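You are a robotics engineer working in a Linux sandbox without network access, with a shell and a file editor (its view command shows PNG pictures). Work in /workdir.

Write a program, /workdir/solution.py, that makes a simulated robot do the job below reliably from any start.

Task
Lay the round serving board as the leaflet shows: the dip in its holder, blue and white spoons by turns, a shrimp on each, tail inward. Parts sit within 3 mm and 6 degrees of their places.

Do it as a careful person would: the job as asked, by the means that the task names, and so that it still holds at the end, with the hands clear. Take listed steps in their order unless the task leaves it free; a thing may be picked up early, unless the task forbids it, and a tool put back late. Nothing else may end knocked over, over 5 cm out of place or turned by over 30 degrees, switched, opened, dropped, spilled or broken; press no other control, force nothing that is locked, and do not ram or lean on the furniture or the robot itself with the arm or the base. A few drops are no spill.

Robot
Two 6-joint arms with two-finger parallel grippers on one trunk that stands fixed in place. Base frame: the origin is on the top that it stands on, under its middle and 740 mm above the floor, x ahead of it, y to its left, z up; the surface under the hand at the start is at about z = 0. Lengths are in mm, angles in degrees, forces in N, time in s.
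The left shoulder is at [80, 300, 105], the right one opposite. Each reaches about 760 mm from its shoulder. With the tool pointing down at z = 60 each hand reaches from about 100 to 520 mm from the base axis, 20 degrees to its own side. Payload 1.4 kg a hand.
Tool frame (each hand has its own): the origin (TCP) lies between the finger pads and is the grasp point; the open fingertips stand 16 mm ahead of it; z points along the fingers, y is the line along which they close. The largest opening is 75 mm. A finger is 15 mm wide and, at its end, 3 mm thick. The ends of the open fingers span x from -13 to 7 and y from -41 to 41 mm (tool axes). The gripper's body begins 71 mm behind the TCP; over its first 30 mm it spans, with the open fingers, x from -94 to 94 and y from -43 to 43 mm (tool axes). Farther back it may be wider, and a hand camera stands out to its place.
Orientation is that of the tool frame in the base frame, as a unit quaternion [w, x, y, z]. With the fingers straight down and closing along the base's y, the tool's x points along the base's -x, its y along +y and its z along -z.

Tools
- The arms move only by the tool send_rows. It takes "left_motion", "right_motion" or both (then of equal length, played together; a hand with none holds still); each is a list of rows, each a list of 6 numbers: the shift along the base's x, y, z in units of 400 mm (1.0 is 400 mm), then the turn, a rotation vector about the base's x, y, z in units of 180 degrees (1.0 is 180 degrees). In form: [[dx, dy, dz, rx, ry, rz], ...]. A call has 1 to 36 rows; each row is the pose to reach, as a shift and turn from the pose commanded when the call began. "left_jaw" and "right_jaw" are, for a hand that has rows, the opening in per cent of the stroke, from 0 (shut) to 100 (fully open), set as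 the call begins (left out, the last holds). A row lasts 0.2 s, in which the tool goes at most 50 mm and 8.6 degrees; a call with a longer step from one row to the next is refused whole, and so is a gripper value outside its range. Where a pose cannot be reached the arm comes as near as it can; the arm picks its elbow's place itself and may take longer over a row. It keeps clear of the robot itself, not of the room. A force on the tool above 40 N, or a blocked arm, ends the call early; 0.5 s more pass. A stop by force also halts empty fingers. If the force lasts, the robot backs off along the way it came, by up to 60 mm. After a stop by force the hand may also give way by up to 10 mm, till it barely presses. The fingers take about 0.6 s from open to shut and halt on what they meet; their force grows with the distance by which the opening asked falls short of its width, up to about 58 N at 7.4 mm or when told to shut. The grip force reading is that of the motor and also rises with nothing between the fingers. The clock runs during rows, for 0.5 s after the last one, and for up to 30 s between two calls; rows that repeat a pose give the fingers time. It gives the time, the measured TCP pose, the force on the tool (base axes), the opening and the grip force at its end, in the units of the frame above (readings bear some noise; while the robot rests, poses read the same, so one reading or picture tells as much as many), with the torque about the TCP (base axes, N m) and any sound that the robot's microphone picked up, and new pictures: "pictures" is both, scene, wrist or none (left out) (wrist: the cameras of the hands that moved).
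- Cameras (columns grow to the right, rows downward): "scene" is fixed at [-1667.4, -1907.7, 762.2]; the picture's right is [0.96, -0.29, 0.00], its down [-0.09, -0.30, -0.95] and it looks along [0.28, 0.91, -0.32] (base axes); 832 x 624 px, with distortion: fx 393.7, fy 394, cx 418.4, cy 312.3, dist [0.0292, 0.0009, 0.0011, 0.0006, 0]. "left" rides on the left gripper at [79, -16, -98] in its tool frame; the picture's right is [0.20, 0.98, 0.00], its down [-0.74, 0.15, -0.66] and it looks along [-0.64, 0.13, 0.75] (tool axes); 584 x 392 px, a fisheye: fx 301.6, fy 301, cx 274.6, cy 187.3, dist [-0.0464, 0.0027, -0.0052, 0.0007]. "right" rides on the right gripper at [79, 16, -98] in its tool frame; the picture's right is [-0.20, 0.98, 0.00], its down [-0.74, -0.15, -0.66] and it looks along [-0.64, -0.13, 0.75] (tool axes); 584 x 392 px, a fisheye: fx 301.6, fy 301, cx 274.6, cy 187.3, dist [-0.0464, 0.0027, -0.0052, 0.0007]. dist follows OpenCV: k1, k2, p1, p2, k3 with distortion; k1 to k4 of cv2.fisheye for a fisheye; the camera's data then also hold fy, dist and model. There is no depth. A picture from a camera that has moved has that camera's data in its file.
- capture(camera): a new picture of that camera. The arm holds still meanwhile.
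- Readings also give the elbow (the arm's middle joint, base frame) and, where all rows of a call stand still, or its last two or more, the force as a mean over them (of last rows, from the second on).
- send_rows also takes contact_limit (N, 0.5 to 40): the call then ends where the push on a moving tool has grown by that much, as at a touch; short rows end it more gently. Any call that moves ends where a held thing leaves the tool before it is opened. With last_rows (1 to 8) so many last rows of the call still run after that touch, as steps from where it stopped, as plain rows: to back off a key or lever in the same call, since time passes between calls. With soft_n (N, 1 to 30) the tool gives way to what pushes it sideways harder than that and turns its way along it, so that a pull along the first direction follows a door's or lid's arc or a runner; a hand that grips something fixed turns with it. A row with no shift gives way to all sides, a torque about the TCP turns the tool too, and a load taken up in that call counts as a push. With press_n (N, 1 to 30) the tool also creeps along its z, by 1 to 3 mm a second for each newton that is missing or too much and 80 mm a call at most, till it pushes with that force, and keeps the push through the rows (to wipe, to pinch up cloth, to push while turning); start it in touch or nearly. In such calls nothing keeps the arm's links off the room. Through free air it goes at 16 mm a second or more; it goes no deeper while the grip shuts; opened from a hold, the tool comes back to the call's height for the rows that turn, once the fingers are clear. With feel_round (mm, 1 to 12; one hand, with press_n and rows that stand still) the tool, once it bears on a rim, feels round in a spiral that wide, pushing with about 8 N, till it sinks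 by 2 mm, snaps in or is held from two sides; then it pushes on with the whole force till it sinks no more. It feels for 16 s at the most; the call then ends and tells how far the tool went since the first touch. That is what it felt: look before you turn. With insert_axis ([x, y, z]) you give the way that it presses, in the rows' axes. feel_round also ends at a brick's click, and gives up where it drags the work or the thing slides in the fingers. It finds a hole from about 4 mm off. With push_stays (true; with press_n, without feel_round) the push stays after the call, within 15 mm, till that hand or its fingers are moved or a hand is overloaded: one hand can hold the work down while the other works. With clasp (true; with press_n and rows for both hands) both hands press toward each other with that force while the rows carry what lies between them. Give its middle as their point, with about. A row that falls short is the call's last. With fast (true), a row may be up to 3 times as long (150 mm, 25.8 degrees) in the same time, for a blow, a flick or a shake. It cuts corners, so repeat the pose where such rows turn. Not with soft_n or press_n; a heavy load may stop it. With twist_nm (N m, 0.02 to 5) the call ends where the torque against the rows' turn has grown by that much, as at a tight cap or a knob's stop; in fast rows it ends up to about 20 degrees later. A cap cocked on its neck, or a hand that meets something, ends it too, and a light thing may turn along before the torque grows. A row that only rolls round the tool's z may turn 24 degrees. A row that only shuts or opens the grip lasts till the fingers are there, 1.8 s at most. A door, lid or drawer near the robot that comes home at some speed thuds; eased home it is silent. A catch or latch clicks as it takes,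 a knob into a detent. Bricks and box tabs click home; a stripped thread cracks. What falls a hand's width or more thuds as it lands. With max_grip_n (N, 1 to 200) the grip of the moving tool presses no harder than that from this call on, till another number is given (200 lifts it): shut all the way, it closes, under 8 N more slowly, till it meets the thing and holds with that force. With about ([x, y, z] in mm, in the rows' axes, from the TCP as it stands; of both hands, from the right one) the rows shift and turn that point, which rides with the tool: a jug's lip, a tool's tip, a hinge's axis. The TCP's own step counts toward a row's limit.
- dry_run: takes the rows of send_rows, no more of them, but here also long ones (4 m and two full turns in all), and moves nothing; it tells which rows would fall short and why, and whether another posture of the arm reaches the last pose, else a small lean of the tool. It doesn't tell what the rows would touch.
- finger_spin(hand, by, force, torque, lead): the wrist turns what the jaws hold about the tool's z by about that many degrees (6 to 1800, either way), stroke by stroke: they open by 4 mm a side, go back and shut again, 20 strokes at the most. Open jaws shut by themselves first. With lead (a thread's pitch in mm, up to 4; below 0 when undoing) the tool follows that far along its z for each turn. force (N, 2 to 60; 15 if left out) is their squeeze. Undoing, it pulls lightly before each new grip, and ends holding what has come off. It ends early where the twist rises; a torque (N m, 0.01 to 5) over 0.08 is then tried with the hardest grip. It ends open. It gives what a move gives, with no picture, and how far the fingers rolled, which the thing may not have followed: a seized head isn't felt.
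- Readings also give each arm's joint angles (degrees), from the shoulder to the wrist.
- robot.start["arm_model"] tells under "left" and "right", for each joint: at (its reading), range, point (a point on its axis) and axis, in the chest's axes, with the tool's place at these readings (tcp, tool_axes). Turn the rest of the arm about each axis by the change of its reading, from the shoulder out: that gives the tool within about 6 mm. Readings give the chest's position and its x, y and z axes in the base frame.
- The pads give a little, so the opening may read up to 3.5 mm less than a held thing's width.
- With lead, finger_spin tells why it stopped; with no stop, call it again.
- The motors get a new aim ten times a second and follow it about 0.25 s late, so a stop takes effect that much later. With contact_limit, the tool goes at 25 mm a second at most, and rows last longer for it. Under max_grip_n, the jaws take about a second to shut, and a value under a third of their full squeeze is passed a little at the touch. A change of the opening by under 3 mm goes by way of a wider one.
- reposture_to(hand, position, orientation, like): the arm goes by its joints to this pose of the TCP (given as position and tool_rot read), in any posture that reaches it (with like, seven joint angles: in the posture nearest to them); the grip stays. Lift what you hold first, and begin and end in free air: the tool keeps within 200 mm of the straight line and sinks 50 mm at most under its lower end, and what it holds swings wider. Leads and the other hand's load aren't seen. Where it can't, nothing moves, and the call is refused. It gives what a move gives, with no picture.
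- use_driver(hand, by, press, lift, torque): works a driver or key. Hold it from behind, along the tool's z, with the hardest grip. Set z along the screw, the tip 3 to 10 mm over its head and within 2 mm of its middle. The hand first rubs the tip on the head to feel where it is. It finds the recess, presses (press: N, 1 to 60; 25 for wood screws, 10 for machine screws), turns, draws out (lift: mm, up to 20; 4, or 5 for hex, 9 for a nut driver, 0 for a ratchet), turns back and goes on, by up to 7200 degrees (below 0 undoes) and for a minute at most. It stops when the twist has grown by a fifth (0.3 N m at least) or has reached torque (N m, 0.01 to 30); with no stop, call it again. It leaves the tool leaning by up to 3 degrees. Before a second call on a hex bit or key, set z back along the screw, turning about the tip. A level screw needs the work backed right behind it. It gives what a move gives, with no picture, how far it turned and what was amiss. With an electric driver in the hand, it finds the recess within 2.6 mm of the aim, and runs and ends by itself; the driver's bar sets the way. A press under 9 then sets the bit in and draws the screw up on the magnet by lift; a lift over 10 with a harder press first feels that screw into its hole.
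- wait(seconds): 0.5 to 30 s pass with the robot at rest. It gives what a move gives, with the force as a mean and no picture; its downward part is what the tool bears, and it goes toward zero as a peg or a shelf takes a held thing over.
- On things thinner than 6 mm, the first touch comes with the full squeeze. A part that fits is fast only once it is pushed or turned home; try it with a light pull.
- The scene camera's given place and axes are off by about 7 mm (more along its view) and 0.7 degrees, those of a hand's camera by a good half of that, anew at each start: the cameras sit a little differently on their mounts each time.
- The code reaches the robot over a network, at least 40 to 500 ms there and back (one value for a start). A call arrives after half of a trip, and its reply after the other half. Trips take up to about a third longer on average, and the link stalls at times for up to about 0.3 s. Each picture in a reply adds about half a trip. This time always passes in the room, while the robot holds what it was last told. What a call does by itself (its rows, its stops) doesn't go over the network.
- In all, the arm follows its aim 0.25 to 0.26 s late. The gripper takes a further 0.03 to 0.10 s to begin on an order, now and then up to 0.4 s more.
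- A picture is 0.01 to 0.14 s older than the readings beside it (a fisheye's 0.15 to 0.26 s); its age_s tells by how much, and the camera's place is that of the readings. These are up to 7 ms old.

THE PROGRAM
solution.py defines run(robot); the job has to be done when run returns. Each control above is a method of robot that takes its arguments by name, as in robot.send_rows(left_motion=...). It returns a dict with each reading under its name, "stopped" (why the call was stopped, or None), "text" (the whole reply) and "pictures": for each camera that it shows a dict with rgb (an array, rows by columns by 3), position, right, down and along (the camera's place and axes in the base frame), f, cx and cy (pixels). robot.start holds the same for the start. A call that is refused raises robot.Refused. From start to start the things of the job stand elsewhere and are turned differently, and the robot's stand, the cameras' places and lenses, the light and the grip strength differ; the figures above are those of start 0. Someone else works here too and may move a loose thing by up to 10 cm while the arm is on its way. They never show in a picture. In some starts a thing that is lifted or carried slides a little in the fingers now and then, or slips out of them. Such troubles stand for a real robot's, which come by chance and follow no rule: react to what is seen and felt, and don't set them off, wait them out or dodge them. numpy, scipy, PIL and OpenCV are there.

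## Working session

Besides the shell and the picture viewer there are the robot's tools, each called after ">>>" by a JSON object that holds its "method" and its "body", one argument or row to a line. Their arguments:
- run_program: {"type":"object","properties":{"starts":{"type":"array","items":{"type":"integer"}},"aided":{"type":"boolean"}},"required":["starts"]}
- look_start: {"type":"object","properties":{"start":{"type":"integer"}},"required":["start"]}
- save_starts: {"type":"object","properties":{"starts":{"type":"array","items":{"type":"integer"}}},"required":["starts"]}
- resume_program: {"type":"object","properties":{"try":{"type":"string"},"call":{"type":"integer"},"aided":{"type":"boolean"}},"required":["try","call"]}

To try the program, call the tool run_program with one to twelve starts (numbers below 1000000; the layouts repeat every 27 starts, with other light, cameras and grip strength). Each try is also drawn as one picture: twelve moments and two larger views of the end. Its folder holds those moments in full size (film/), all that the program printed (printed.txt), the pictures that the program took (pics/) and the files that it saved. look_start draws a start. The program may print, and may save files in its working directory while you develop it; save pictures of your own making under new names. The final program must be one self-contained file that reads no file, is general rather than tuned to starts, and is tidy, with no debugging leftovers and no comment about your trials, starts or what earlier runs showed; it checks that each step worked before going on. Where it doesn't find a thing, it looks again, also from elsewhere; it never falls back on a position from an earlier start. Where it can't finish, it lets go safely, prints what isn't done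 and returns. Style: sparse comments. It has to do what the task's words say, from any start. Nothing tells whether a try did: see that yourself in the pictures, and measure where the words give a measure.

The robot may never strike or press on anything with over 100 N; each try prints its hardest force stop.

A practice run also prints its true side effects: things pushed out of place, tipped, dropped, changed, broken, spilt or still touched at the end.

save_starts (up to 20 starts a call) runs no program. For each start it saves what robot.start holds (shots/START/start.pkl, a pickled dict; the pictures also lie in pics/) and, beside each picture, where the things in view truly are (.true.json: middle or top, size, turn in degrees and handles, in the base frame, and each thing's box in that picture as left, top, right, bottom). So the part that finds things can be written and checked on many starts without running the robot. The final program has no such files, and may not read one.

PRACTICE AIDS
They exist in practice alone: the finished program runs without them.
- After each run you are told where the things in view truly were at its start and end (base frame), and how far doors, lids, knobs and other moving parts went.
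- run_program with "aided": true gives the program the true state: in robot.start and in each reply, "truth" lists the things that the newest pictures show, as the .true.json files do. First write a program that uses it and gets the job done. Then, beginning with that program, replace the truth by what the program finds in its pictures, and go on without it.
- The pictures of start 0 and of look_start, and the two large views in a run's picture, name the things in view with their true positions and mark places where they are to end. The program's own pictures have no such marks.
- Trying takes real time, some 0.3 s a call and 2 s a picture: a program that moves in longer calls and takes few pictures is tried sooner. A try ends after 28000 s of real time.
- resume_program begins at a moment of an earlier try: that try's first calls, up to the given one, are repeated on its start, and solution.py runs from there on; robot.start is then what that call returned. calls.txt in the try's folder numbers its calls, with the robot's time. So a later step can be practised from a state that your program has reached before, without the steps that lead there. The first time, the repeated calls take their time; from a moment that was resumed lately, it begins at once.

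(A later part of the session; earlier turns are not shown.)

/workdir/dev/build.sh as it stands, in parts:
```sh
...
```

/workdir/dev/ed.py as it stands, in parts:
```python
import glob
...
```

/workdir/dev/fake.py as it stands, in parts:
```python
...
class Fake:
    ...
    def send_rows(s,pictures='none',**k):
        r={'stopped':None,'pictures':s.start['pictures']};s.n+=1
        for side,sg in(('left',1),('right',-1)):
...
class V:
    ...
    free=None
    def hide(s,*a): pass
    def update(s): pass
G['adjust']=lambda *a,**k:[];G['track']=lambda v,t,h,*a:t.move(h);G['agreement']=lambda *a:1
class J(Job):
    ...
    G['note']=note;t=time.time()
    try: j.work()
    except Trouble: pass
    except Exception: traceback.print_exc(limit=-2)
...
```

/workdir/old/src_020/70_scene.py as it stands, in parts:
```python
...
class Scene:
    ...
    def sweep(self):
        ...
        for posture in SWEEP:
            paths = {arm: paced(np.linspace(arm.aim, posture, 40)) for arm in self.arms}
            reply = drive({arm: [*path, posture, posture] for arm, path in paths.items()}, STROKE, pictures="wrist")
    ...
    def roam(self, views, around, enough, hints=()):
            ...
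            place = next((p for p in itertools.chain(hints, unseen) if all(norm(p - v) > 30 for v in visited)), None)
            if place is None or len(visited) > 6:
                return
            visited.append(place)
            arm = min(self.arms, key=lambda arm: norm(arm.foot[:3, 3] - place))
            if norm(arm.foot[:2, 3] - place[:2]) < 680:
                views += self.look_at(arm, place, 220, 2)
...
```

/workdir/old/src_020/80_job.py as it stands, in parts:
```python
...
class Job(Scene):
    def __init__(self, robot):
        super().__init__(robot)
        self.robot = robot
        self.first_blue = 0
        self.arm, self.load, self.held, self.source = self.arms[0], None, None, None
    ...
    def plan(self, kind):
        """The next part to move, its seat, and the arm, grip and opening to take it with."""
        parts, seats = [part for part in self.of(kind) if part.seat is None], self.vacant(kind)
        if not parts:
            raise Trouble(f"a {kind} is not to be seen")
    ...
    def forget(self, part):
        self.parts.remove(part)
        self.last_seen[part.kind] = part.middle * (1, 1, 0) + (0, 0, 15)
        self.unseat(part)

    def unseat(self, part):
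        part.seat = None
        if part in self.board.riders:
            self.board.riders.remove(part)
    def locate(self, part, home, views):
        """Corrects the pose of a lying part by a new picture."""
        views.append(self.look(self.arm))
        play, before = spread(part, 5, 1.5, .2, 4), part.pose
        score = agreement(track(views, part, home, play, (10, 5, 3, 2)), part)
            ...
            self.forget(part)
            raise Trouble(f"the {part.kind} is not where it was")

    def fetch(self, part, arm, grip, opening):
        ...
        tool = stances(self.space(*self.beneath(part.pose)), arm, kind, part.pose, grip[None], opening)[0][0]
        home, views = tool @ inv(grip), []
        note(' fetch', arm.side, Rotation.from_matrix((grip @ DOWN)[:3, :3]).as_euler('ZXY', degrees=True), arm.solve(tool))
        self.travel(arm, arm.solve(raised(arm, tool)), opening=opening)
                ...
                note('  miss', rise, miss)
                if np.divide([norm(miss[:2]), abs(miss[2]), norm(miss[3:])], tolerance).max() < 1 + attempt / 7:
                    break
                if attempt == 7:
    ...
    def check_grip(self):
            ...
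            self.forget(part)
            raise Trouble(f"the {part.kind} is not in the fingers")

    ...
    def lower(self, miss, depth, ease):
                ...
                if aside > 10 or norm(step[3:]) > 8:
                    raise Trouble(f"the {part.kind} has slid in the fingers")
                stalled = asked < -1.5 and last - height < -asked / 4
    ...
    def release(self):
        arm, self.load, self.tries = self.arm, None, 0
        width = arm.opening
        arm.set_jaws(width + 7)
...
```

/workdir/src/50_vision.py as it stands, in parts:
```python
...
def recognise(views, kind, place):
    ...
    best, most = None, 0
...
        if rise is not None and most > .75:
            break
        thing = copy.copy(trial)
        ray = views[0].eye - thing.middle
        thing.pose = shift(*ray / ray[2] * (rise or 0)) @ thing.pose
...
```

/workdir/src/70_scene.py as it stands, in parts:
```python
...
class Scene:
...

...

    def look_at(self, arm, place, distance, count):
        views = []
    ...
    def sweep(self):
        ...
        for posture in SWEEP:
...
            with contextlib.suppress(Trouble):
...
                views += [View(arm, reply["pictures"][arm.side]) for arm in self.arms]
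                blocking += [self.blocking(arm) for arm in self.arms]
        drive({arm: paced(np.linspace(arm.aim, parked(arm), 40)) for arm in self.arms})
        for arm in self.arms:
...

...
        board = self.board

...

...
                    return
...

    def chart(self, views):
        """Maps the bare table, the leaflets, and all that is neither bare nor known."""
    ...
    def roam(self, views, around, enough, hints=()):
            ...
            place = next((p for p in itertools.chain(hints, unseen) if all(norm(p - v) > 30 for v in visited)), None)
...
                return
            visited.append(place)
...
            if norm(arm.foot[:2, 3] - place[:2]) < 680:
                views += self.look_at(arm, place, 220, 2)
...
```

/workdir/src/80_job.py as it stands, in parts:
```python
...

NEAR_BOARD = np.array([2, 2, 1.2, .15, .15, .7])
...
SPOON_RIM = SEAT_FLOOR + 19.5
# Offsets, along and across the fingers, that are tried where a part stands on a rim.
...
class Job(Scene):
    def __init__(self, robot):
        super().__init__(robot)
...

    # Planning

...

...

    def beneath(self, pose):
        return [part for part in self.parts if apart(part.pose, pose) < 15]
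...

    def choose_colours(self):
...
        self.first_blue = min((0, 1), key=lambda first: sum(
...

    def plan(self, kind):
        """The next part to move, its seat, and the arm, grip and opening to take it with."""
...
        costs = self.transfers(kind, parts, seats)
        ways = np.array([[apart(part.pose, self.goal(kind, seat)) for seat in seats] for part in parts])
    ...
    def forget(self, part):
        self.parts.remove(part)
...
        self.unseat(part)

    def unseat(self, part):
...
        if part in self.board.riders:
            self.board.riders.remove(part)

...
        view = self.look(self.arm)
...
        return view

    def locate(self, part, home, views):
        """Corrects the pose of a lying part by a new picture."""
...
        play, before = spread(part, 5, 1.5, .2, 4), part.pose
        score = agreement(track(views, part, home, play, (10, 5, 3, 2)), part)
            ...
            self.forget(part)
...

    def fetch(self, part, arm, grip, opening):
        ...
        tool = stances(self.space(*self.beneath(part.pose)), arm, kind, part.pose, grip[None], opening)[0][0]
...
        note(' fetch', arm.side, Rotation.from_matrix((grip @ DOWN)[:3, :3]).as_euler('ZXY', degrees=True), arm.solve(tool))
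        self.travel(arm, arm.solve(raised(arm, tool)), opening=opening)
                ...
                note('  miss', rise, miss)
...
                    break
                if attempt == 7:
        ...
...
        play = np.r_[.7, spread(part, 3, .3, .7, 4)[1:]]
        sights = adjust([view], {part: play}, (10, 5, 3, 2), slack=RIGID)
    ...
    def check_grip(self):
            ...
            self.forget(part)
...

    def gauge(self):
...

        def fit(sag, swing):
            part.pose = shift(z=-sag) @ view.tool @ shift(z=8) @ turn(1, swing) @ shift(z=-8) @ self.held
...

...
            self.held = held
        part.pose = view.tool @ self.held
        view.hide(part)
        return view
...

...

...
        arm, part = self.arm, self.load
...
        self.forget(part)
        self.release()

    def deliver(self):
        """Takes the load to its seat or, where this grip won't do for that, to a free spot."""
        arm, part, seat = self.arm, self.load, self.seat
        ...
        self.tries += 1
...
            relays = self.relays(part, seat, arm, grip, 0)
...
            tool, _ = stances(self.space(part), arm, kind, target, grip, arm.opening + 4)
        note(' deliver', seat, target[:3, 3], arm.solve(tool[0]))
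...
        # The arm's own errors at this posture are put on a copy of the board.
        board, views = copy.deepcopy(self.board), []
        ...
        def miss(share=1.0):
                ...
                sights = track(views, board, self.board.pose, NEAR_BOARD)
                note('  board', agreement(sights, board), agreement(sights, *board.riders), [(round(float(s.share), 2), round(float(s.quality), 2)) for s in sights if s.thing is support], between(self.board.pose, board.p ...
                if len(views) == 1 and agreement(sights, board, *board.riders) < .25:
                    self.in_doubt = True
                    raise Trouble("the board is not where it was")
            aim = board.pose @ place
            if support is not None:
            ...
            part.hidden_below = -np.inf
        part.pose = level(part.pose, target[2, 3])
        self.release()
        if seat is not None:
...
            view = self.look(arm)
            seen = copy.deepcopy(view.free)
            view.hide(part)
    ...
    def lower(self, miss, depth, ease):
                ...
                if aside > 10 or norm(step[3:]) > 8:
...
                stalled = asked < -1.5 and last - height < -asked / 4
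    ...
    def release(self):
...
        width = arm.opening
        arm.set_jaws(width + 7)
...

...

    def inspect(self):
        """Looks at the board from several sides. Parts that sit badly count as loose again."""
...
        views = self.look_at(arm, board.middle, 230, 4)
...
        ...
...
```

```bash
cd /workdir/dev; python - <<'E'
from ed import *
sub(50,'''    # A part is taken to lie flat, unless it fits much better leaning or at another height.
    for rise, trial in itertools.product((None, 0, 12), trials):
        thing = copy.copy(trial)
        if rise is not None and most > .75:
            break
''','''    # On the table a part is taken to lie flat, unless it fits much better leaning.
    for rise, trial in itertools.product((-6, 6) if place[2] else (None, 0, 12), trials):
        if rise is not None and most > .75:
            break
        thing = copy.copy(trial)
''')
# scene
sub(70,'''    def look_at(self, arm, place, distance, count):''','''    def nearest(self, place):
        return min(self.arms, key=lambda arm: norm(arm.foot[:3, 3] - place))

    def look_at(self, arm, place, distance, count):''')
sub(70,'''            arm = min(self.arms, key=lambda arm: norm(arm.foot[:3, 3] - place))
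''','''            arm = self.nearest(place)
''')
sub(70,'''            if place is None or len(visited) > 6:''','''            if place is None or len(visited) > 30:''')
span(70,'''            paths = {arm: paced(np.linspace(arm.aim, posture, 40))''','''        drive({arm: paced(np.linspace(arm.aim, parked''','''            paths = {arm: [*paced(np.linspace(arm.aim, posture, 40)), posture, posture] for arm in self.arms}
            with contextlib.suppress(Trouble):
                reply = drive(paths, STROKE, pictures="wrist")
                views += [View(arm, reply["pictures"][arm.side]) for arm in self.arms]
                blocking += [self.blocking(arm) for arm in self.arms]
''')
sub(70,'''    def chart(self, views):''','''    def follow_board(self, views):
        """Finds the board, with what is on it, where it has been moved to."""
        board = self.board

        def fit(pose, view):
            board.move(pose)
            return agreement(view.sights([board, *board.riders], 2), board, *board.riders)

        for _ in self.roam(views, board.middle, .5):
            for place in patches(views, TABLE, "board")[:2]:
                disc = Thing("disc", shift(*place), board.shape)
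                disc.hidden_below = board.hidden_below
                try_out(views, disc, lying(disc), (30, 16, 8, 4))
                view = max(views, key=lambda view: view.clearness(disc.middle, BOARD_RADIUS))
                board.move(max(disc.pose @ turn(2, np.arange(0, 360, 2)), key=lambda pose: fit(pose, view)))
                if try_out(views, board, lying(board)) > FOUND:
                    return
        raise Astray("the board is not to be seen")

    def chart(self, views):''')

# job
span(80,'''NEAR_BOARD =''','''SPOON_RIM''','''NEAR_BOARD = np.array([2, 2, 1.2, .15, .15, .7])
IN_FINGERS = np.array([1, .3, 1, .3, 1, 1])
''')
span(80,'''        self.robot = robot
''','''    # Planning''','''        self.mishaps = (Trouble, robot.Refused, ValueError)
        self.arm, self.posture, self.first_blue = self.arms[0], None, 0
        self.load = self.held = self.source = self.seat = None
        self.tries, self.in_doubt, self.missed, self.redone = 0, False, [], []

''')
span(80,'''        parts, seats = [part for part in self.of(kind) if part.seat is None], self.vacant(kind)
''','''        costs = self.transfers(kind, parts, seats)''','''        parts, seats = self.loose(kind), self.vacant(kind)
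''')
sub(80,'''    def beneath(self, pose):''','''    def loose(self, kind):
        return [part for part in self.of(kind) if part.seat is None]

    def beneath(self, pose):''')
span(80,'''    def choose_colours(self):''','''    def plan(''','''    def choose_colours(self):
        costs = [np.minimum(self.transfers(kind, self.of(kind), range(6)).min((2, 3)), 30)
                 if self.of(kind) else np.zeros((1, 6)) for kind in ("blue spoon", "white spoon")]
        self.first_blue = min((0, 1), key=lambda first: sum(
            cost[linear_sum_assignment(cost)].sum() for cost in (costs[0][:, first::2], costs[1][:, 1 - first::2])))

''')
sub(80,'''        self.last_seen[part.kind] = part.middle * (1, 1, 0) + (0, 0, 15)
''','''        self.missed.append((part.kind, part.middle * (1, 1, 0) + (0, 0, 15)))
''')
sub(80,'''        views.append(self.look(self.arm))
        play, before''','''        views.append(self.look_past(part))
        play, before''')
sub(80,'''    def locate(self, part, home, views):''','''    def look_past(self, part):
        """A view of the part, in which what stands over it is hidden."""
        view = self.look(self.arm)
        for other in self.parts:
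            if other.middle[2] > part.middle[2] + 5 and apart(other.pose, part.pose) < 150:
                view.hide(other)
        return view

    def locate(self, part, home, views):''')
sub(80,'''raise Trouble(f"the {part.kind} is not where it was")''','''raise Astray(f"the {part.kind} is not where it was")''')
sub(80,'''raise Trouble(f"the {part.kind} is not in the fingers")''','''self.in_doubt = apart(part.pose, self.board.pose) < BOARD_RADIUS + 100
            raise Astray(f"the {part.kind} is not in the fingers")''')
sub(80,'''raise Trouble(f"the {part.kind} has slid in the fingers")''','''raise Astray(f"the {part.kind} has slid in the fingers")''')
sub(80,'''        home, views = tool @ inv(grip), []
''','''        home, views, self.posture = tool @ inv(grip), [], arm.solve(tool)
''')
sub(80,'''                if np.divide([norm(miss[:2]), abs(miss[2]), norm(miss[3:])], tolerance).max() < 1 + attempt / 7:
''','''                errors = np.divide([norm(miss[:2]), abs(miss[2]), norm(miss[3:])], tolerance)
                if (errors < 1 + attempt / 7 * np.array([1, attempt / 2, 1])).all():
''')
span(80,'''        view = self.look(arm)
        self.unseat(part)''','''        play = np.r_''','''        self.unseat(part)
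        self.load, self.held, self.source, self.tries = part, inv(grip), arm.tool(), 0
        view = self.look_past(part)
''')
sub(80,'''        part.seat = None
''','''        part.seat, part.hidden_below = None, -np.inf
''')
span(80,'''        def fit(sag, swing):''','''        part.pose = view.tool @ self.held
        view.hide''','''        def fit(sag, swing):
            part.pose = shift(z=-sag) @ view.tool @ shift(z=8) @ turn(1, swing) @ shift(z=-8) @ self.held
            sights = adjust([view], {part: spread(part, 1.5, 2.5, 5, 1.5) * IN_FINGERS}, (10, 5, 3, 2), slack=RIGID)
            return sum(s.quality * s.share for s in sights), agreement(sights, part), inv(view.tool) @ part.pose

        _, score, held = fit(0, 0)
        enough = max(steady + .15, .5)
        if max(score, steady) < .5:
            fits = [fit(sag, swing) for sag in (0, 5) for swing in range(-60, 61, 10)]
            (_, score, held), enough = max(fits, key=lambda fit: fit[0]), max(steady + .2, .65)
        note(' gauge', self.arm.opening, steady, score, 'TAKEN' * bool(score > enough), between(expected, view.tool @ held))
        if score > enough:
            self.held = held
''')
span(80,'''        if cost[0] == np.inf or arm.opening > WIDTH''','''        # The arm's own errors''','''        if self.in_doubt or self.tries > 5:
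            return self.put_back()
        if cost[0] == np.inf or arm.opening > WIDTH[kind] + 2 or self.tries > 3:
            relays = self.relays(part, seat, arm, grip, 0)
            if not relays:
                return self.put_back()
            seat, target = None, min(relays, key=lambda relay: relay[0])[1]
            tool, _ = stances(self.space(part), arm, kind, target, grip, arm.opening + 4)
        note(' deliver', seat, target[:3, 3], arm.solve(tool[0]))
        self.carry(tool[0])
''')
sub(80,'''    def deliver(self):''','''    def carry(self, tool):
        """Takes the load to above this pose of the tool."""
        arm, self.posture = self.arm, self.arm.solve(tool)
        self.travel(arm, arm.solve(raised(arm, tool)), [self.load], apply(self.held, skin(self.load.kind)[::10]))

    def put_back(self):
        """Sets the load down where it was taken or, if there is no way there, below where it is."""
        arm, part = self.arm, self.load
        note(' put back')
        with contextlib.suppress(*self.mishaps):
            self.carry(self.source)
        below, points = self.space(part).tree, apply(arm.tool() @ self.held, skin(part.kind))
        drops = np.arange(0, max(points[:, 2].min(), 1))
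        drop = next((drop for drop in drops if below.query(points - (0, 0, drop))[0].min() < 2), drops[-1])
        with contextlib.suppress(*self.mishaps):
            arm.glide(shift(z=-drop) @ arm.tool())
        part.pose = arm.tool() @ self.held
        self.forget(part)
        self.release()

    def deliver(self):''')
span(80,'''                note('  board', agreement''','''            aim = board.pose @ place''','''                note('  board', agreement(sights, board), agreement(sights, *board.riders), [(round(float(s.share), 2), round(float(s.quality), 2)) for s in sights if s.thing is support], between(self.board.pose, board.pose), (part, board))
                if len(views) == 1 and agreement(sights, board, *board.riders) < .25:
                    self.in_doubt = True
                    raise Trouble("the board is not where it was")
''')
sub(80,'''        self.release()
        part.pose = level(part.pose, target[2, 3])
        if seat is not None:
''','''        part.pose = level(part.pose, target[2, 3])
        self.release()
        if seat is not None:
            part.hidden_below = place[2, 3] + DEPTH[kind] if DEPTH[kind] else -np.inf
''')
sub(80,'''        arm, self.load, self.tries = self.arm, None, 0
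''','''        arm, self.load = self.arm, None
''')
span(80,'''    def inspect(self):''',None,'''    def fault(self, part):
        """How badly a seated part lies; over 1, it is laid anew."""
        goal, centre = self.goal(part.kind, part.seat), inv(part.pose) @ np.r_[part.middle, 1]
        miss = miss_of(part.kind, goal @ shift(centre[0]), part.pose @ shift(centre[0]))
        if part.kind in ROUND:
            return norm(miss[:2]) / 4
        return max(norm(miss[:2]) / (2.6 if part.kind == "shrimp" else 2.9), abs(miss[5]) / 4.5)

    def inspect(self):
        """Looks at the board from several sides. Parts that sit badly count as loose again."""
        board, home = self.board, self.board.pose
        arm = min(self.arms, key=lambda arm: apart(arm.foot, home) - 120 * (arm is self.arm))
        views = self.look_at(arm, board.middle, 230, 4)
        score = try_out(views, board, lying(board), (8, 4, 2))
        note('inspect board', score, between(home, board.pose))
        if score < .5:
            return self.follow_board(views)
        if abs(between(home, board.pose)[5]) < 1.2:
            # Covered hollows tell little of how the board is turned.
            board.move(shift(*board.pose[:2, 3]) @ turn(2, yaw_of(home)))
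        for part in board.riders:
            if sum(view.clearness(part.middle, 40) for view in views) < .6:
                views += self.look_at(self.nearest(part.middle), part.middle, 210, 2)
        still = np.r_[NEAR_BOARD[:5], .15]
        seated = adjust(views, {board: still} | {part: spread(part, 3, .3, .5, 5) for part in board.riders}, (8, 5, 3, 2))
        twin = copy.deepcopy(board)
        free = adjust(views, {twin: still} | {part: spread(part, 3, 3, 6, 5) for part in twin.riders}, (8, 5, 3, 2))
        grades = [(part, agreement(seated, part), agreement(free, other), inv(twin.pose) @ other.pose)
                  for part, other in zip(board.riders, twin.riders)]
        board.move(level(board.pose, 0))
        self.in_doubt = False
        for part, score, free_score, free_pose in grades:
            height = seat_pose(part.kind, part.seat)[2, 3]
            part.pose = level(part.pose, height)
            fault = self.fault(part)
            if free_score > score + .08 and (tilt_of(free_pose) > 5.5 or free_pose[2, 3] > height + 2.5):
                part.pose, fault = board.pose @ free_pose, 1.4
            note('inspect', part.kind, part.seat, score, free_score, 'free', free_pose[2, 3] - height, tilt_of(free_pose), 'fault', fault, -miss_of(part.kind, inv(self.goal(part.kind, part.seat)) @ part.pose, np.eye(4))[[0, 1, 5]], (part, board))
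            if max(score, free_score) < .45:
                self.forget(part)
            elif fault > 1 + .15 * self.redone.count((part.kind, part.seat)):
                self.redone.append((part.kind, part.seat))
                self.unseat(part)

    def back_off(self):
        for arm in self.arms:
            if arm.tool()[2, 3] < 100:
                with contextlib.suppress(*self.mishaps):
                    if self.load is None and arm.opening < 15:
                        arm.set_jaws(30)
                    lift(arm)

    def due(self):
        return next((kind for kind in PARTS if self.vacant(kind)), None)

    def step(self):
        kind, self.posture = self.due(), None
        if self.load is not None:
            self.check_grip()
            self.deliver()
            self.in_doubt |= self.due() != kind
        elif self.in_doubt:
            self.inspect()
        elif self.missed:
            self.search(*self.missed.pop(), [])
        elif self.loose(kind):
            part, self.seat, arm, grip, opening = self.plan(kind)
            self.fetch(part, arm, grip, opening)
        else:
            self.search(kind, self.board.middle, [])
            return bool(self.loose(kind))
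        return self.in_doubt or self.due() is not None

    def work(self):
        self.survey()
        self.choose_colours()
        troubles = 0
        for _ in range(150):
            try:
                if troubles > 12 or not self.step():
                    return
            except self.mishaps as trouble:
                note('TROUBLE', repr(trouble))
                troubles += 1
                if self.posture is not None and not isinstance(trouble, Astray):
                    self.arm.snags.append(self.posture)
                self.back_off()

    def finish(self):
        if self.load is not None:
            with contextlib.suppress(*self.mishaps):
                self.put_back()
        self.back_off()
        with contextlib.suppress(*self.mishaps):
            self.travel(self.arm, parked(self.arm), opening=STROKE)
        for kind in PARTS:
            if self.vacant(kind):
                print(f"Not done: {len(self.vacant(kind))} x {kind} not in place.")
        if self.in_doubt:
            print("Not done: the last check of the board.")


def run(robot):
    job = Job(robot)
    try:
        job.work()
    except job.mishaps as trouble:
        print(f"Stopped: {trouble}.")
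    finally:
        job.finish()
''')
E
grep -n "def check_grip" -A9 ../src/80_job.py; grep -n "def search" -A8 ../src/70_scene.py
```

```text
176:    def check_grip(self):
177-        if self.arm.opening < WIDTH[self.load.kind] / 2:
178-            part, self.load = self.load, None
179-            part.pose = self.arm.tool() @ self.held
180-            self.forget(part)
181-            self.in_doubt = apart(part.pose, self.board.pose) < BOARD_RADIUS + 100
182-            raise Astray(f"the {part.kind} is not in the fingers")
183-
184-    def gauge(self):
185-        """Measures the part in the fingers. Returns the view of all else."""
173:    def search(self, kind, around, views):
174-        hints = [] if views else [around]
175-        for _ in self.roam(views, around, .3, hints):
176-            hints[:] = self.find(views, kind)[:2] or hints
177-            if len(self.of(kind)) == PARTS[kind]:
178-                return
179-
180-
181-def learn_camera(views):
```

```bash
cd /workdir/dev; python - <<'E'
from ed import *
sub(80,'''            self.in_doubt = apart(part.pose, self.board.pose) < BOARD_RADIUS + 100
''','')
span(80,'''            return bool(self.loose(kind))
''','''            except self.mishaps as trouble:
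                note(''','''            if not self.loose(kind):
                self.patience -= 6
                raise Astray(f"a {kind} is not to be seen")

    def work(self):
        self.survey()
        self.choose_colours()
        while self.patience > 0 and (self.in_doubt or self.due()):
            self.patience -= .1
            try:
                self.step()
''')
sub(80,'''                troubles += 1
''','''                self.patience -= 1
''')
sub(80,'''        self.tries, self.in_doubt, self.missed, self.redone = 0, False, [], []
''','''        self.tries, self.patience, self.in_doubt = 0, 25, False
        self.missed, self.redone = [], []
''')
f='/workdir/dev/fake.py'
sub(f,"r={'stopped':None,","r={'text':'','stopped':None,")
sub(f,"    def hide(s,*a): pass\n","    def hide(s,*a): pass\n    def clearness(s,*a): return 1\n")
sub(f,"    try: j.work()\n","    try: j.work();j.finish()\n")
E
(python fake.py $(seq 0 2 26) > /tmp/f0.txt 2>&1 &  python fake.py $(seq 1 2 26) > /tmp/f1.txt 2>&1; wait); sort -n /tmp/f0.txt /tmp/f1.txt | cut -c1-200
```

```text
                                                                                                                                                 ^^^^^^
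                                                                                                                                                 ^^^^^^
                                                                                                                                                 ^^^^^^
                                                                                                                                                 ^^^^^^
                                                                                                                                                 ^^^^^^
                                                                                                                                                 ^^^^^^
                                                                                                                                                 ^^^^^^
                                                                                                                                                 ^^^^^^
                                                                                                                                                 ^^^^^^
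                                                                                                                                                 ^^^^^^
                                                                                                                                                 ^^^^^^
                                                                                                                                                 ^^^^^^
                                                                                                                                                 ^^^^^^
                                                                                                                                                 ^^^^^^
                                                                                                                                                 ^^^^^^
                                                                                                                                                 ^^^^^^
                                                                                                                                                 ^^^^^^
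                                                                                                                                                 ^^^^^^
                                                                                                                                                 ^^^^^^
                                                                                                                                                 ^^^^^^
                                                                                                                                                 ^^^^^^
                                                                                                                                                 ^^^^^^
                                                                                                                                                 ^^^^^^
                                                                                                                                                 ^^^^^^
                                                                                                                                                 ^^^^^^
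                                                                                                                                                 ^^^^^^
                                                                                                                                                 ^^^^^^
    note('  board', agreement(sights, board), agreement(sights, *board.riders), [(round(float(s.share), 2), round(float(s.quality), 2)) for s in sights if s.thing is support], between(self.board.pose,
    note('  board', agreement(sights, board), agreement(sights, *board.riders), [(round(float(s.share), 2), round(float(s.quality), 2)) for s in sights if s.thing is support], between(self.board.pose,
    note('  board', agreement(sights, board), agreement(sights, *board.riders), [(round(float(s.share), 2), round(float(s.quality), 2)) for s in sights if s.thing is support], between(self.board.pose,
    note('  board', agreement(sights, board), agreement(sights, *board.riders), [(round(float(s.share), 2), round(float(s.quality), 2)) for s in sights if s.thing is support], between(self.board.pose,
    note('  board', agreement(sights, board), agreement(sights, *board.riders), [(round(float(s.share), 2), round(float(s.quality), 2)) for s in sights if s.thing is support], between(self.board.pose,
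    note('  board', agreement(sights, board), agreement(sights, *board.riders), [(round(float(s.share), 2), round(float(s.quality), 2)) for s in sights if s.thing is support], between(self.board.pose,
    note('  board', agreement(sights, board), agreement(sights, *board.riders), [(round(float(s.share), 2), round(float(s.quality), 2)) for s in sights if s.thing is support], between(self.board.pose,
    note('  board', agreement(sights, board), agreement(sights, *board.riders), [(round(float(s.share), 2), round(float(s.quality), 2)) for s in sights if s.thing is support], between(self.board.pose,
    note('  board', agreement(sights, board), agreement(sights, *board.riders), [(round(float(s.share), 2), round(float(s.quality), 2)) for s in sights if s.thing is support], between(self.board.pose,
    note('  board', agreement(sights, board), agreement(sights, *board.riders), [(round(float(s.share), 2), round(float(s.quality), 2)) for s in sights if s.thing is support], between(self.board.pose,
    note('  board', agreement(sights, board), agreement(sights, *board.riders), [(round(float(s.share), 2), round(float(s.quality), 2)) for s in sights if s.thing is support], between(self.board.pose,
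    note('  board', agreement(sights, board), agreement(sights, *board.riders), [(round(float(s.share), 2), round(float(s.quality), 2)) for s in sights if s.thing is support], between(self.board.pose,
    note('  board', agreement(sights, board), agreement(sights, *board.riders), [(round(float(s.share), 2), round(float(s.quality), 2)) for s in sights if s.thing is support], between(self.board.pose,
    note('  board', agreement(sights, board), agreement(sights, *board.riders), [(round(float(s.share), 2), round(float(s.quality), 2)) for s in sights if s.thing is support], between(self.board.pose,
    note('  board', agreement(sights, board), agreement(sights, *board.riders), [(round(float(s.share), 2), round(float(s.quality), 2)) for s in sights if s.thing is support], between(self.board.pose,
    note('  board', agreement(sights, board), agreement(sights, *board.riders), [(round(float(s.share), 2), round(float(s.quality), 2)) for s in sights if s.thing is support], between(self.board.pose,
    note('  board', agreement(sights, board), agreement(sights, *board.riders), [(round(float(s.share), 2), round(float(s.quality), 2)) for s in sights if s.thing is support], between(self.board.pose,
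    note('  board', agreement(sights, board), agreement(sights, *board.riders), [(round(float(s.share), 2), round(float(s.quality), 2)) for s in sights if s.thing is support], between(self.board.pose,
    note('  board', agreement(sights, board), agreement(sights, *board.riders), [(round(float(s.share), 2), round(float(s.quality), 2)) for s in sights if s.thing is support], between(self.board.pose,
    note('  board', agreement(sights, board), agreement(sights, *board.riders), [(round(float(s.share), 2), round(float(s.quality), 2)) for s in sights if s.thing is support], between(self.board.pose,
    note('  board', agreement(sights, board), agreement(sights, *board.riders), [(round(float(s.share), 2), round(float(s.quality), 2)) for s in sights if s.thing is support], between(self.board.pose,
    note('  board', agreement(sights, board), agreement(sights, *board.riders), [(round(float(s.share), 2), round(float(s.quality), 2)) for s in sights if s.thing is support], between(self.board.pose,
    note('  board', agreement(sights, board), agreement(sights, *board.riders), [(round(float(s.share), 2), round(float(s.quality), 2)) for s in sights if s.thing is support], between(self.board.pose,
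    note('  board', agreement(sights, board), agreement(sights, *board.riders), [(round(float(s.share), 2), round(float(s.quality), 2)) for s in sights if s.thing is support], between(self.board.pose,
    note('  board', agreement(sights, board), agreement(sights, *board.riders), [(round(float(s.share), 2), round(float(s.quality), 2)) for s in sights if s.thing is support], between(self.board.pose,
    note('  board', agreement(sights, board), agreement(sights, *board.riders), [(round(float(s.share), 2), round(float(s.quality), 2)) for s in sights if s.thing is support], between(self.board.pose,
    note('  board', agreement(sights, board), agreement(sights, *board.riders), [(round(float(s.share), 2), round(float(s.quality), 2)) for s in sights if s.thing is support], between(self.board.pose,
    step = miss()
    step = miss()
    step = miss()
    step = miss()
    step = miss()
    step = miss()
    step = miss()
    step = miss()
    step = miss()
    step = miss()
    step = miss()
    step = miss()
    step = miss()
    step = miss()
    step = miss()
    step = miss()
    step = miss()
    step = miss()
    step = miss()
    step = miss()
    step = miss()
    step = miss()
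    step = miss()
    step = miss()
    step = miss()
    step = miss()
    step = miss()
  File "/workdir/src/80_job.py", line 256, in miss
  File "/workdir/src/80_job.py", line 256, in miss
  File "/workdir/src/80_job.py", line 256, in miss
  File "/workdir/src/80_job.py", line 256, in miss
  File "/workdir/src/80_job.py", line 256, in miss
  File "/workdir/src/80_job.py", line 256, in miss
  File "/workdir/src/80_job.py", line 256, in miss
  File "/workdir/src/80_job.py", line 256, in miss
  File "/workdir/src/80_job.py", line 256, in miss
  File "/workdir/src/80_job.py", line 256, in miss
  File "/workdir/src/80_job.py", line 256, in miss
  File "/workdir/src/80_job.py", line 256, in miss
  File "/workdir/src/80_job.py", line 256, in miss
  File "/workdir/src/80_job.py", line 256, in miss
  File "/workdir/src/80_job.py", line 256, in miss
  File "/workdir/src/80_job.py", line 256, in miss
  File "/workdir/src/80_job.py", line 256, in miss
  File "/workdir/src/80_job.py", line 256, in miss
  File "/workdir/src/80_job.py", line 256, in miss
  File "/workdir/src/80_job.py", line 256, in miss
  File "/workdir/src/80_job.py", line 256, in miss
  File "/workdir/src/80_job.py", line 256, in miss
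  File "/workdir/src/80_job.py", line 256, in miss
  File "/workdir/src/80_job.py", line 256, in miss
  File "/workdir/src/80_job.py", line 256, in miss
  File "/workdir/src/80_job.py", line 256, in miss
  File "/workdir/src/80_job.py", line 256, in miss
  File "/workdir/src/80_job.py", line 295, in lower
  File "/workdir/src/80_job.py", line 295, in lower
  File "/workdir/src/80_job.py", line 295, in lower
  File "/workdir/src/80_job.py", line 295, in lower
  File "/workdir/src/80_job.py", line 295, in lower
  File "/workdir/src/80_job.py", line 295, in lower
  File "/workdir/src/80_job.py", line 295, in lower
  File "/workdir/src/80_job.py", line 295, in lower
  File "/workdir/src/80_job.py", line 295, in lower
  File "/workdir/src/80_job.py", line 295, in lower
  File "/workdir/src/80_job.py", line 295, in lower
  File "/workdir/src/80_job.py", line 295, in lower
  File "/workdir/src/80_job.py", line 295, in lower
  File "/workdir/src/80_job.py", line 295, in lower
  File "/workdir/src/80_job.py", line 295, in lower
  File "/workdir/src/80_job.py", line 295, in lower
  File "/workdir/src/80_job.py", line 295, in lower
  File "/workdir/src/80_job.py", line 295, in lower
  File "/workdir/src/80_job.py", line 295, in lower
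  File "/workdir/src/80_job.py", line 295, in lower
  File "/workdir/src/80_job.py", line 295, in lower
  File "/workdir/src/80_job.py", line 295, in lower
  File "/workdir/src/80_job.py", line 295, in lower
  File "/workdir/src/80_job.py", line 295, in lower
  File "/workdir/src/80_job.py", line 295, in lower
  File "/workdir/src/80_job.py", line 295, in lower
  File "/workdir/src/80_job.py", line 295, in lower
0 hL0 robot 24 s, cpu 4
Traceback (most recent call last):
Traceback (most recent call last):
Traceback (most recent call last):
Traceback (most recent call last):
Traceback (most recent call last):
Traceback (most recent call last):
Traceback (most recent call last):
Traceback (most recent call last):
Traceback (most recent call last):
Traceback (most recent call last):
Traceback (most recent call last):
Traceback (most recent call last):
Traceback (most recent call last):
Traceback (most recent call last):
Traceback (most recent call last):
Traceback (most recent call last):
Traceback (most recent call last):
Traceback (most recent call last):
Traceback (most recent call last):
Traceback (most recent call last):
Traceback (most recent call last):
Traceback (most recent call last):
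Traceback (most recent call last):
Traceback (most recent call last):
Traceback (most recent call last):
Traceback (most recent call last):
Traceback (most recent call last):
TypeError: 'NoneType' object is not iterable
TypeError: 'NoneType' object is not iterable
TypeError: 'NoneType' object is not iterable
TypeError: 'NoneType' object is not iterable
TypeError: 'NoneType' object is not iterable
TypeError: 'NoneType' object is not iterable
TypeError: 'NoneType' object is not iterable
TypeError: 'NoneType' object is not iterable
TypeError: 'NoneType' object is not iterable
TypeError: 'NoneType' object is not iterable
TypeError: 'NoneType' object is not iterable
TypeError: 'NoneType' object is not iterable
TypeError: 'NoneType' object is not iterable
TypeError: 'NoneType' object is not iterable
TypeError: 'NoneType' object is not iterable
TypeError: 'NoneType' object is not iterable
TypeError: 'NoneType' object is not iterable
TypeError: 'NoneType' object is not iterable
TypeError: 'NoneType' object is not iterable
TypeError: 'NoneType' object is not iterable
TypeError: 'NoneType' object is not iterable
TypeError: 'NoneType' object is not iterable
TypeError: 'NoneType' object is not iterable
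TypeError: 'NoneType' object is not iterable
TypeError: 'NoneType' object is not iterable
TypeError: 'NoneType' object is not iterable
TypeError: 'NoneType' object is not iterable
1 hL0 robot 20 s, cpu 3
2 hR0 robot 18 s, cpu 3
3 hL0 robot 27 s, cpu 46
4 hR0 robot 22 s, cpu 2
5 hL0 robot 21 s, cpu 2
6 hR0 robot 27 s, cpu 2
7 hR0 robot 21 s, cpu 2
8 hR0 robot 21 s, cpu 3
9 hL0 robot 26 s, cpu 2
10 hL0 robot 17 s, cpu 3
11 hR0 robot 18 s, cpu 2
12 hL0 robot 17 s, cpu 3
13 hL0 robot 24 s, cpu 3
14 hR0 robot 20 s, cpu 2
15 hR0 robot 22 s, cpu 2
16 hL0 robot 25 s, cpu 3
17 hL0 robot 19 s, cpu 2
18 hL0 robot 26 s, cpu 2
19 hR0 robot 22 s, cpu 2
20 hL0 robot 22 s, cpu 3
21 hL0 robot 22 s, cpu 2
22 hR0 robot 18 s, cpu 2
23 hL0 robot 17 s, cpu 2
24 hL0 robot 17 s, cpu 2
25 hL0 robot 22 s, cpu 2
26 hL0 robot 19 s, cpu 2
```

```bash
cd /workdir/dev; sed -i "s/G\['track'\]=lambda v,t,h,\*a:t.move(h);/G['track']=lambda v,t,h,*a:t.move(h) or [];/" fake.py
cat > fk.sh <<'E'
cd /workdir/dev; export OMP_NUM_THREADS=1 OPENBLAS_NUM_THREADS=1
(python fake.py $(seq 0 2 26) > /tmp/f0.txt 2>&1 &  python fake.py $(seq 1 2 26) > /tmp/f1.txt 2>&1; wait); cat /tmp/f0.txt /tmp/f1.txt | sort -n | uniq | cut -c1-200
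E
sh fk.sh
```

```text
0 hL0 dR0 bL2 bL4 bR0 wL3 wL5 wL1 sR5 sR0 sR1 sR3 sR4 sR2 robot 661 s, cpu 22
1 hL0 dR0 bL2 bR4 bR0 wL1 wL3 wL5 sR4 sR5 sR2 sR0 sR3 sR1 robot 639 s, cpu 23
2 hR0 dR0 bR2 bR4 bR0 wR5 wR3 wR1 sR1 sR0 sR3 sR4 sR5 sR2 robot 645 s, cpu 26
3 hL0 dL0 bL3 bL1 bL5 wL2 wL4 wL0 sL0 sL5 sL1 sL4 sL3 sL2 robot 636 s, cpu 27
4 hR0 dR0 bR2 bR4 bR0 wR5 wR3 wL[287. -19.] wR1 sR0 sR1 sR3 sR2 sR4 sR5 robot 647 s, cpu 40
5 hL0 dR0 bL3 bL5 bL1 wL2 wL0 wL[475. 608.] wL4 sL1 sL4 sL5 sL2 sR0 sL3 robot 703 s, cpu 31
6 hR0 dR0 bR4 bR2 bR0 wR3 wR1 wR5 sR0 sR5 sR4 sR1 sR3 sR2 robot 658 s, cpu 28
7 hR0 dR0 bR2 bR4 bR0 wR1 wR3 wR5 sR5 sR0 sR1 sR2 sR4 sR3 robot 609 s, cpu 24
8 hR0 dR0 bR0 bR4 bR2 wR5 wR3 wR1 sR1 sR3 sR0 sR2 sR5 sR4 robot 641 s, cpu 27
9 hL0 dR0 bL4 bL2 bR0 wL3 wL5 wL1 sR0 sR5 sR1 sR4 sR2 sR3 robot 654 s, cpu 28
10 hL0 dR0 bL0 bL2 bL4 wL1 wL5 wL3 sR3 sR2 sR4 sR5 sR1 sR0 robot 693 s, cpu 27
11 hR0 dR0 bR3 bR1 bR5 wR2 wR0 wR4 sR0 sR5 sR1 sR2 sR4 sR3 robot 632 s, cpu 31
12 hL0 dR0 bL2 bL0 bL4 wL1 wL3 wL5 sR4 sR5 sR3 sR0 sR2 robot 631 s, cpu 24
13 hL0 dR0 bL5 bL3 bL1 wL4 wL0 wL2 sR0 sL4 sR2 sR1 sR3 robot 667 s, cpu 19
14 hR0 dR0 bR4 bR2 bR0 wR5 wR1 wL3 sR0 sR5 sR1 sR4 sR2 sR3 robot 582 s, cpu 21
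15 hR0 dR0 bR3 bR5 bR1 wR2 wR0 wR4 sR5 sR4 sR0 sR2 sR3 sR1 robot 652 s, cpu 20
16 hL0 dL0 bL4 bL2 bL0 wL3 wL5 wL[181. 571.] wL1 sL1 sL2 sL3 sR0 sR5 sL4 robot 691 s, cpu 26
17 hL0 dR0 bL4 bL0 bR2 wL5 wL3 wL1 sR2 sR1 sR0 sR3 sR5 sR4 robot 640 s, cpu 23
18 hL0 dL0 bL4 bL2 bL[170. 721.] bL0 wL3 wL1 wL5 sL3 sL5 sR1 sL4 sR2 sL0 robot 706 s, cpu 28
19 hR0 dR0 bR1 bR5 wR0 wR4 wL2 sR4 sR5 sR3 sR1 sR0 sR2 robot 595 s, cpu 17
20 hL0 dR0 bL3 bL1 bL5 wL2 wL4 wL0 sL4 sL3 sR[241. -75.] sL5 sL2 sR0 sL1 robot 683 s, cpu 29
21 hL0 dL0 bL2 bL0 bL4 wL3 wL5 wL1 sL5 sL2 sL1 sR4 sL0 robot 596 s, cpu 19
22 hR0 dR0 bR2 bR4 wR3 wR1 wR5 sR0 sR5 sR2 sR3 sR1 sR[ 192. -729.] sR4 robot 624 s, cpu 24
23 hL0 dL0 bL2 bL4 bL0 wL3 wL1 wL5 sL4 sL1 sL3 sR5 sL2 sR0 robot 638 s, cpu 49
24 hL0 dL0 bL2 bL4 bL0 wL3 wL5 wL1 sL5 sL0 sL2 sL3 sL1 sR[ 128. -111.] sL4 robot 661 s, cpu 32
25 hL0 dL0 bL5 bL3 bL1 wL4 wL2 wL0 sL1 sL3 sL2 sL5 sL4 sR[268.  17.] sL0 robot 659 s, cpu 33
26 hL0 dL0 bL3 bL5 bL1 wL4 wL0 wL[368. 607.] wL2 sL1 sL5 sL3 sL2 sR0 sR[  70. -128.] sL4 robot 692 s, cpu 30
```

```bash
cd /workdir; sh dev/build.sh; rm -rf runs/01[6-9]_*/log.pkl
```

```text
(no output)
```

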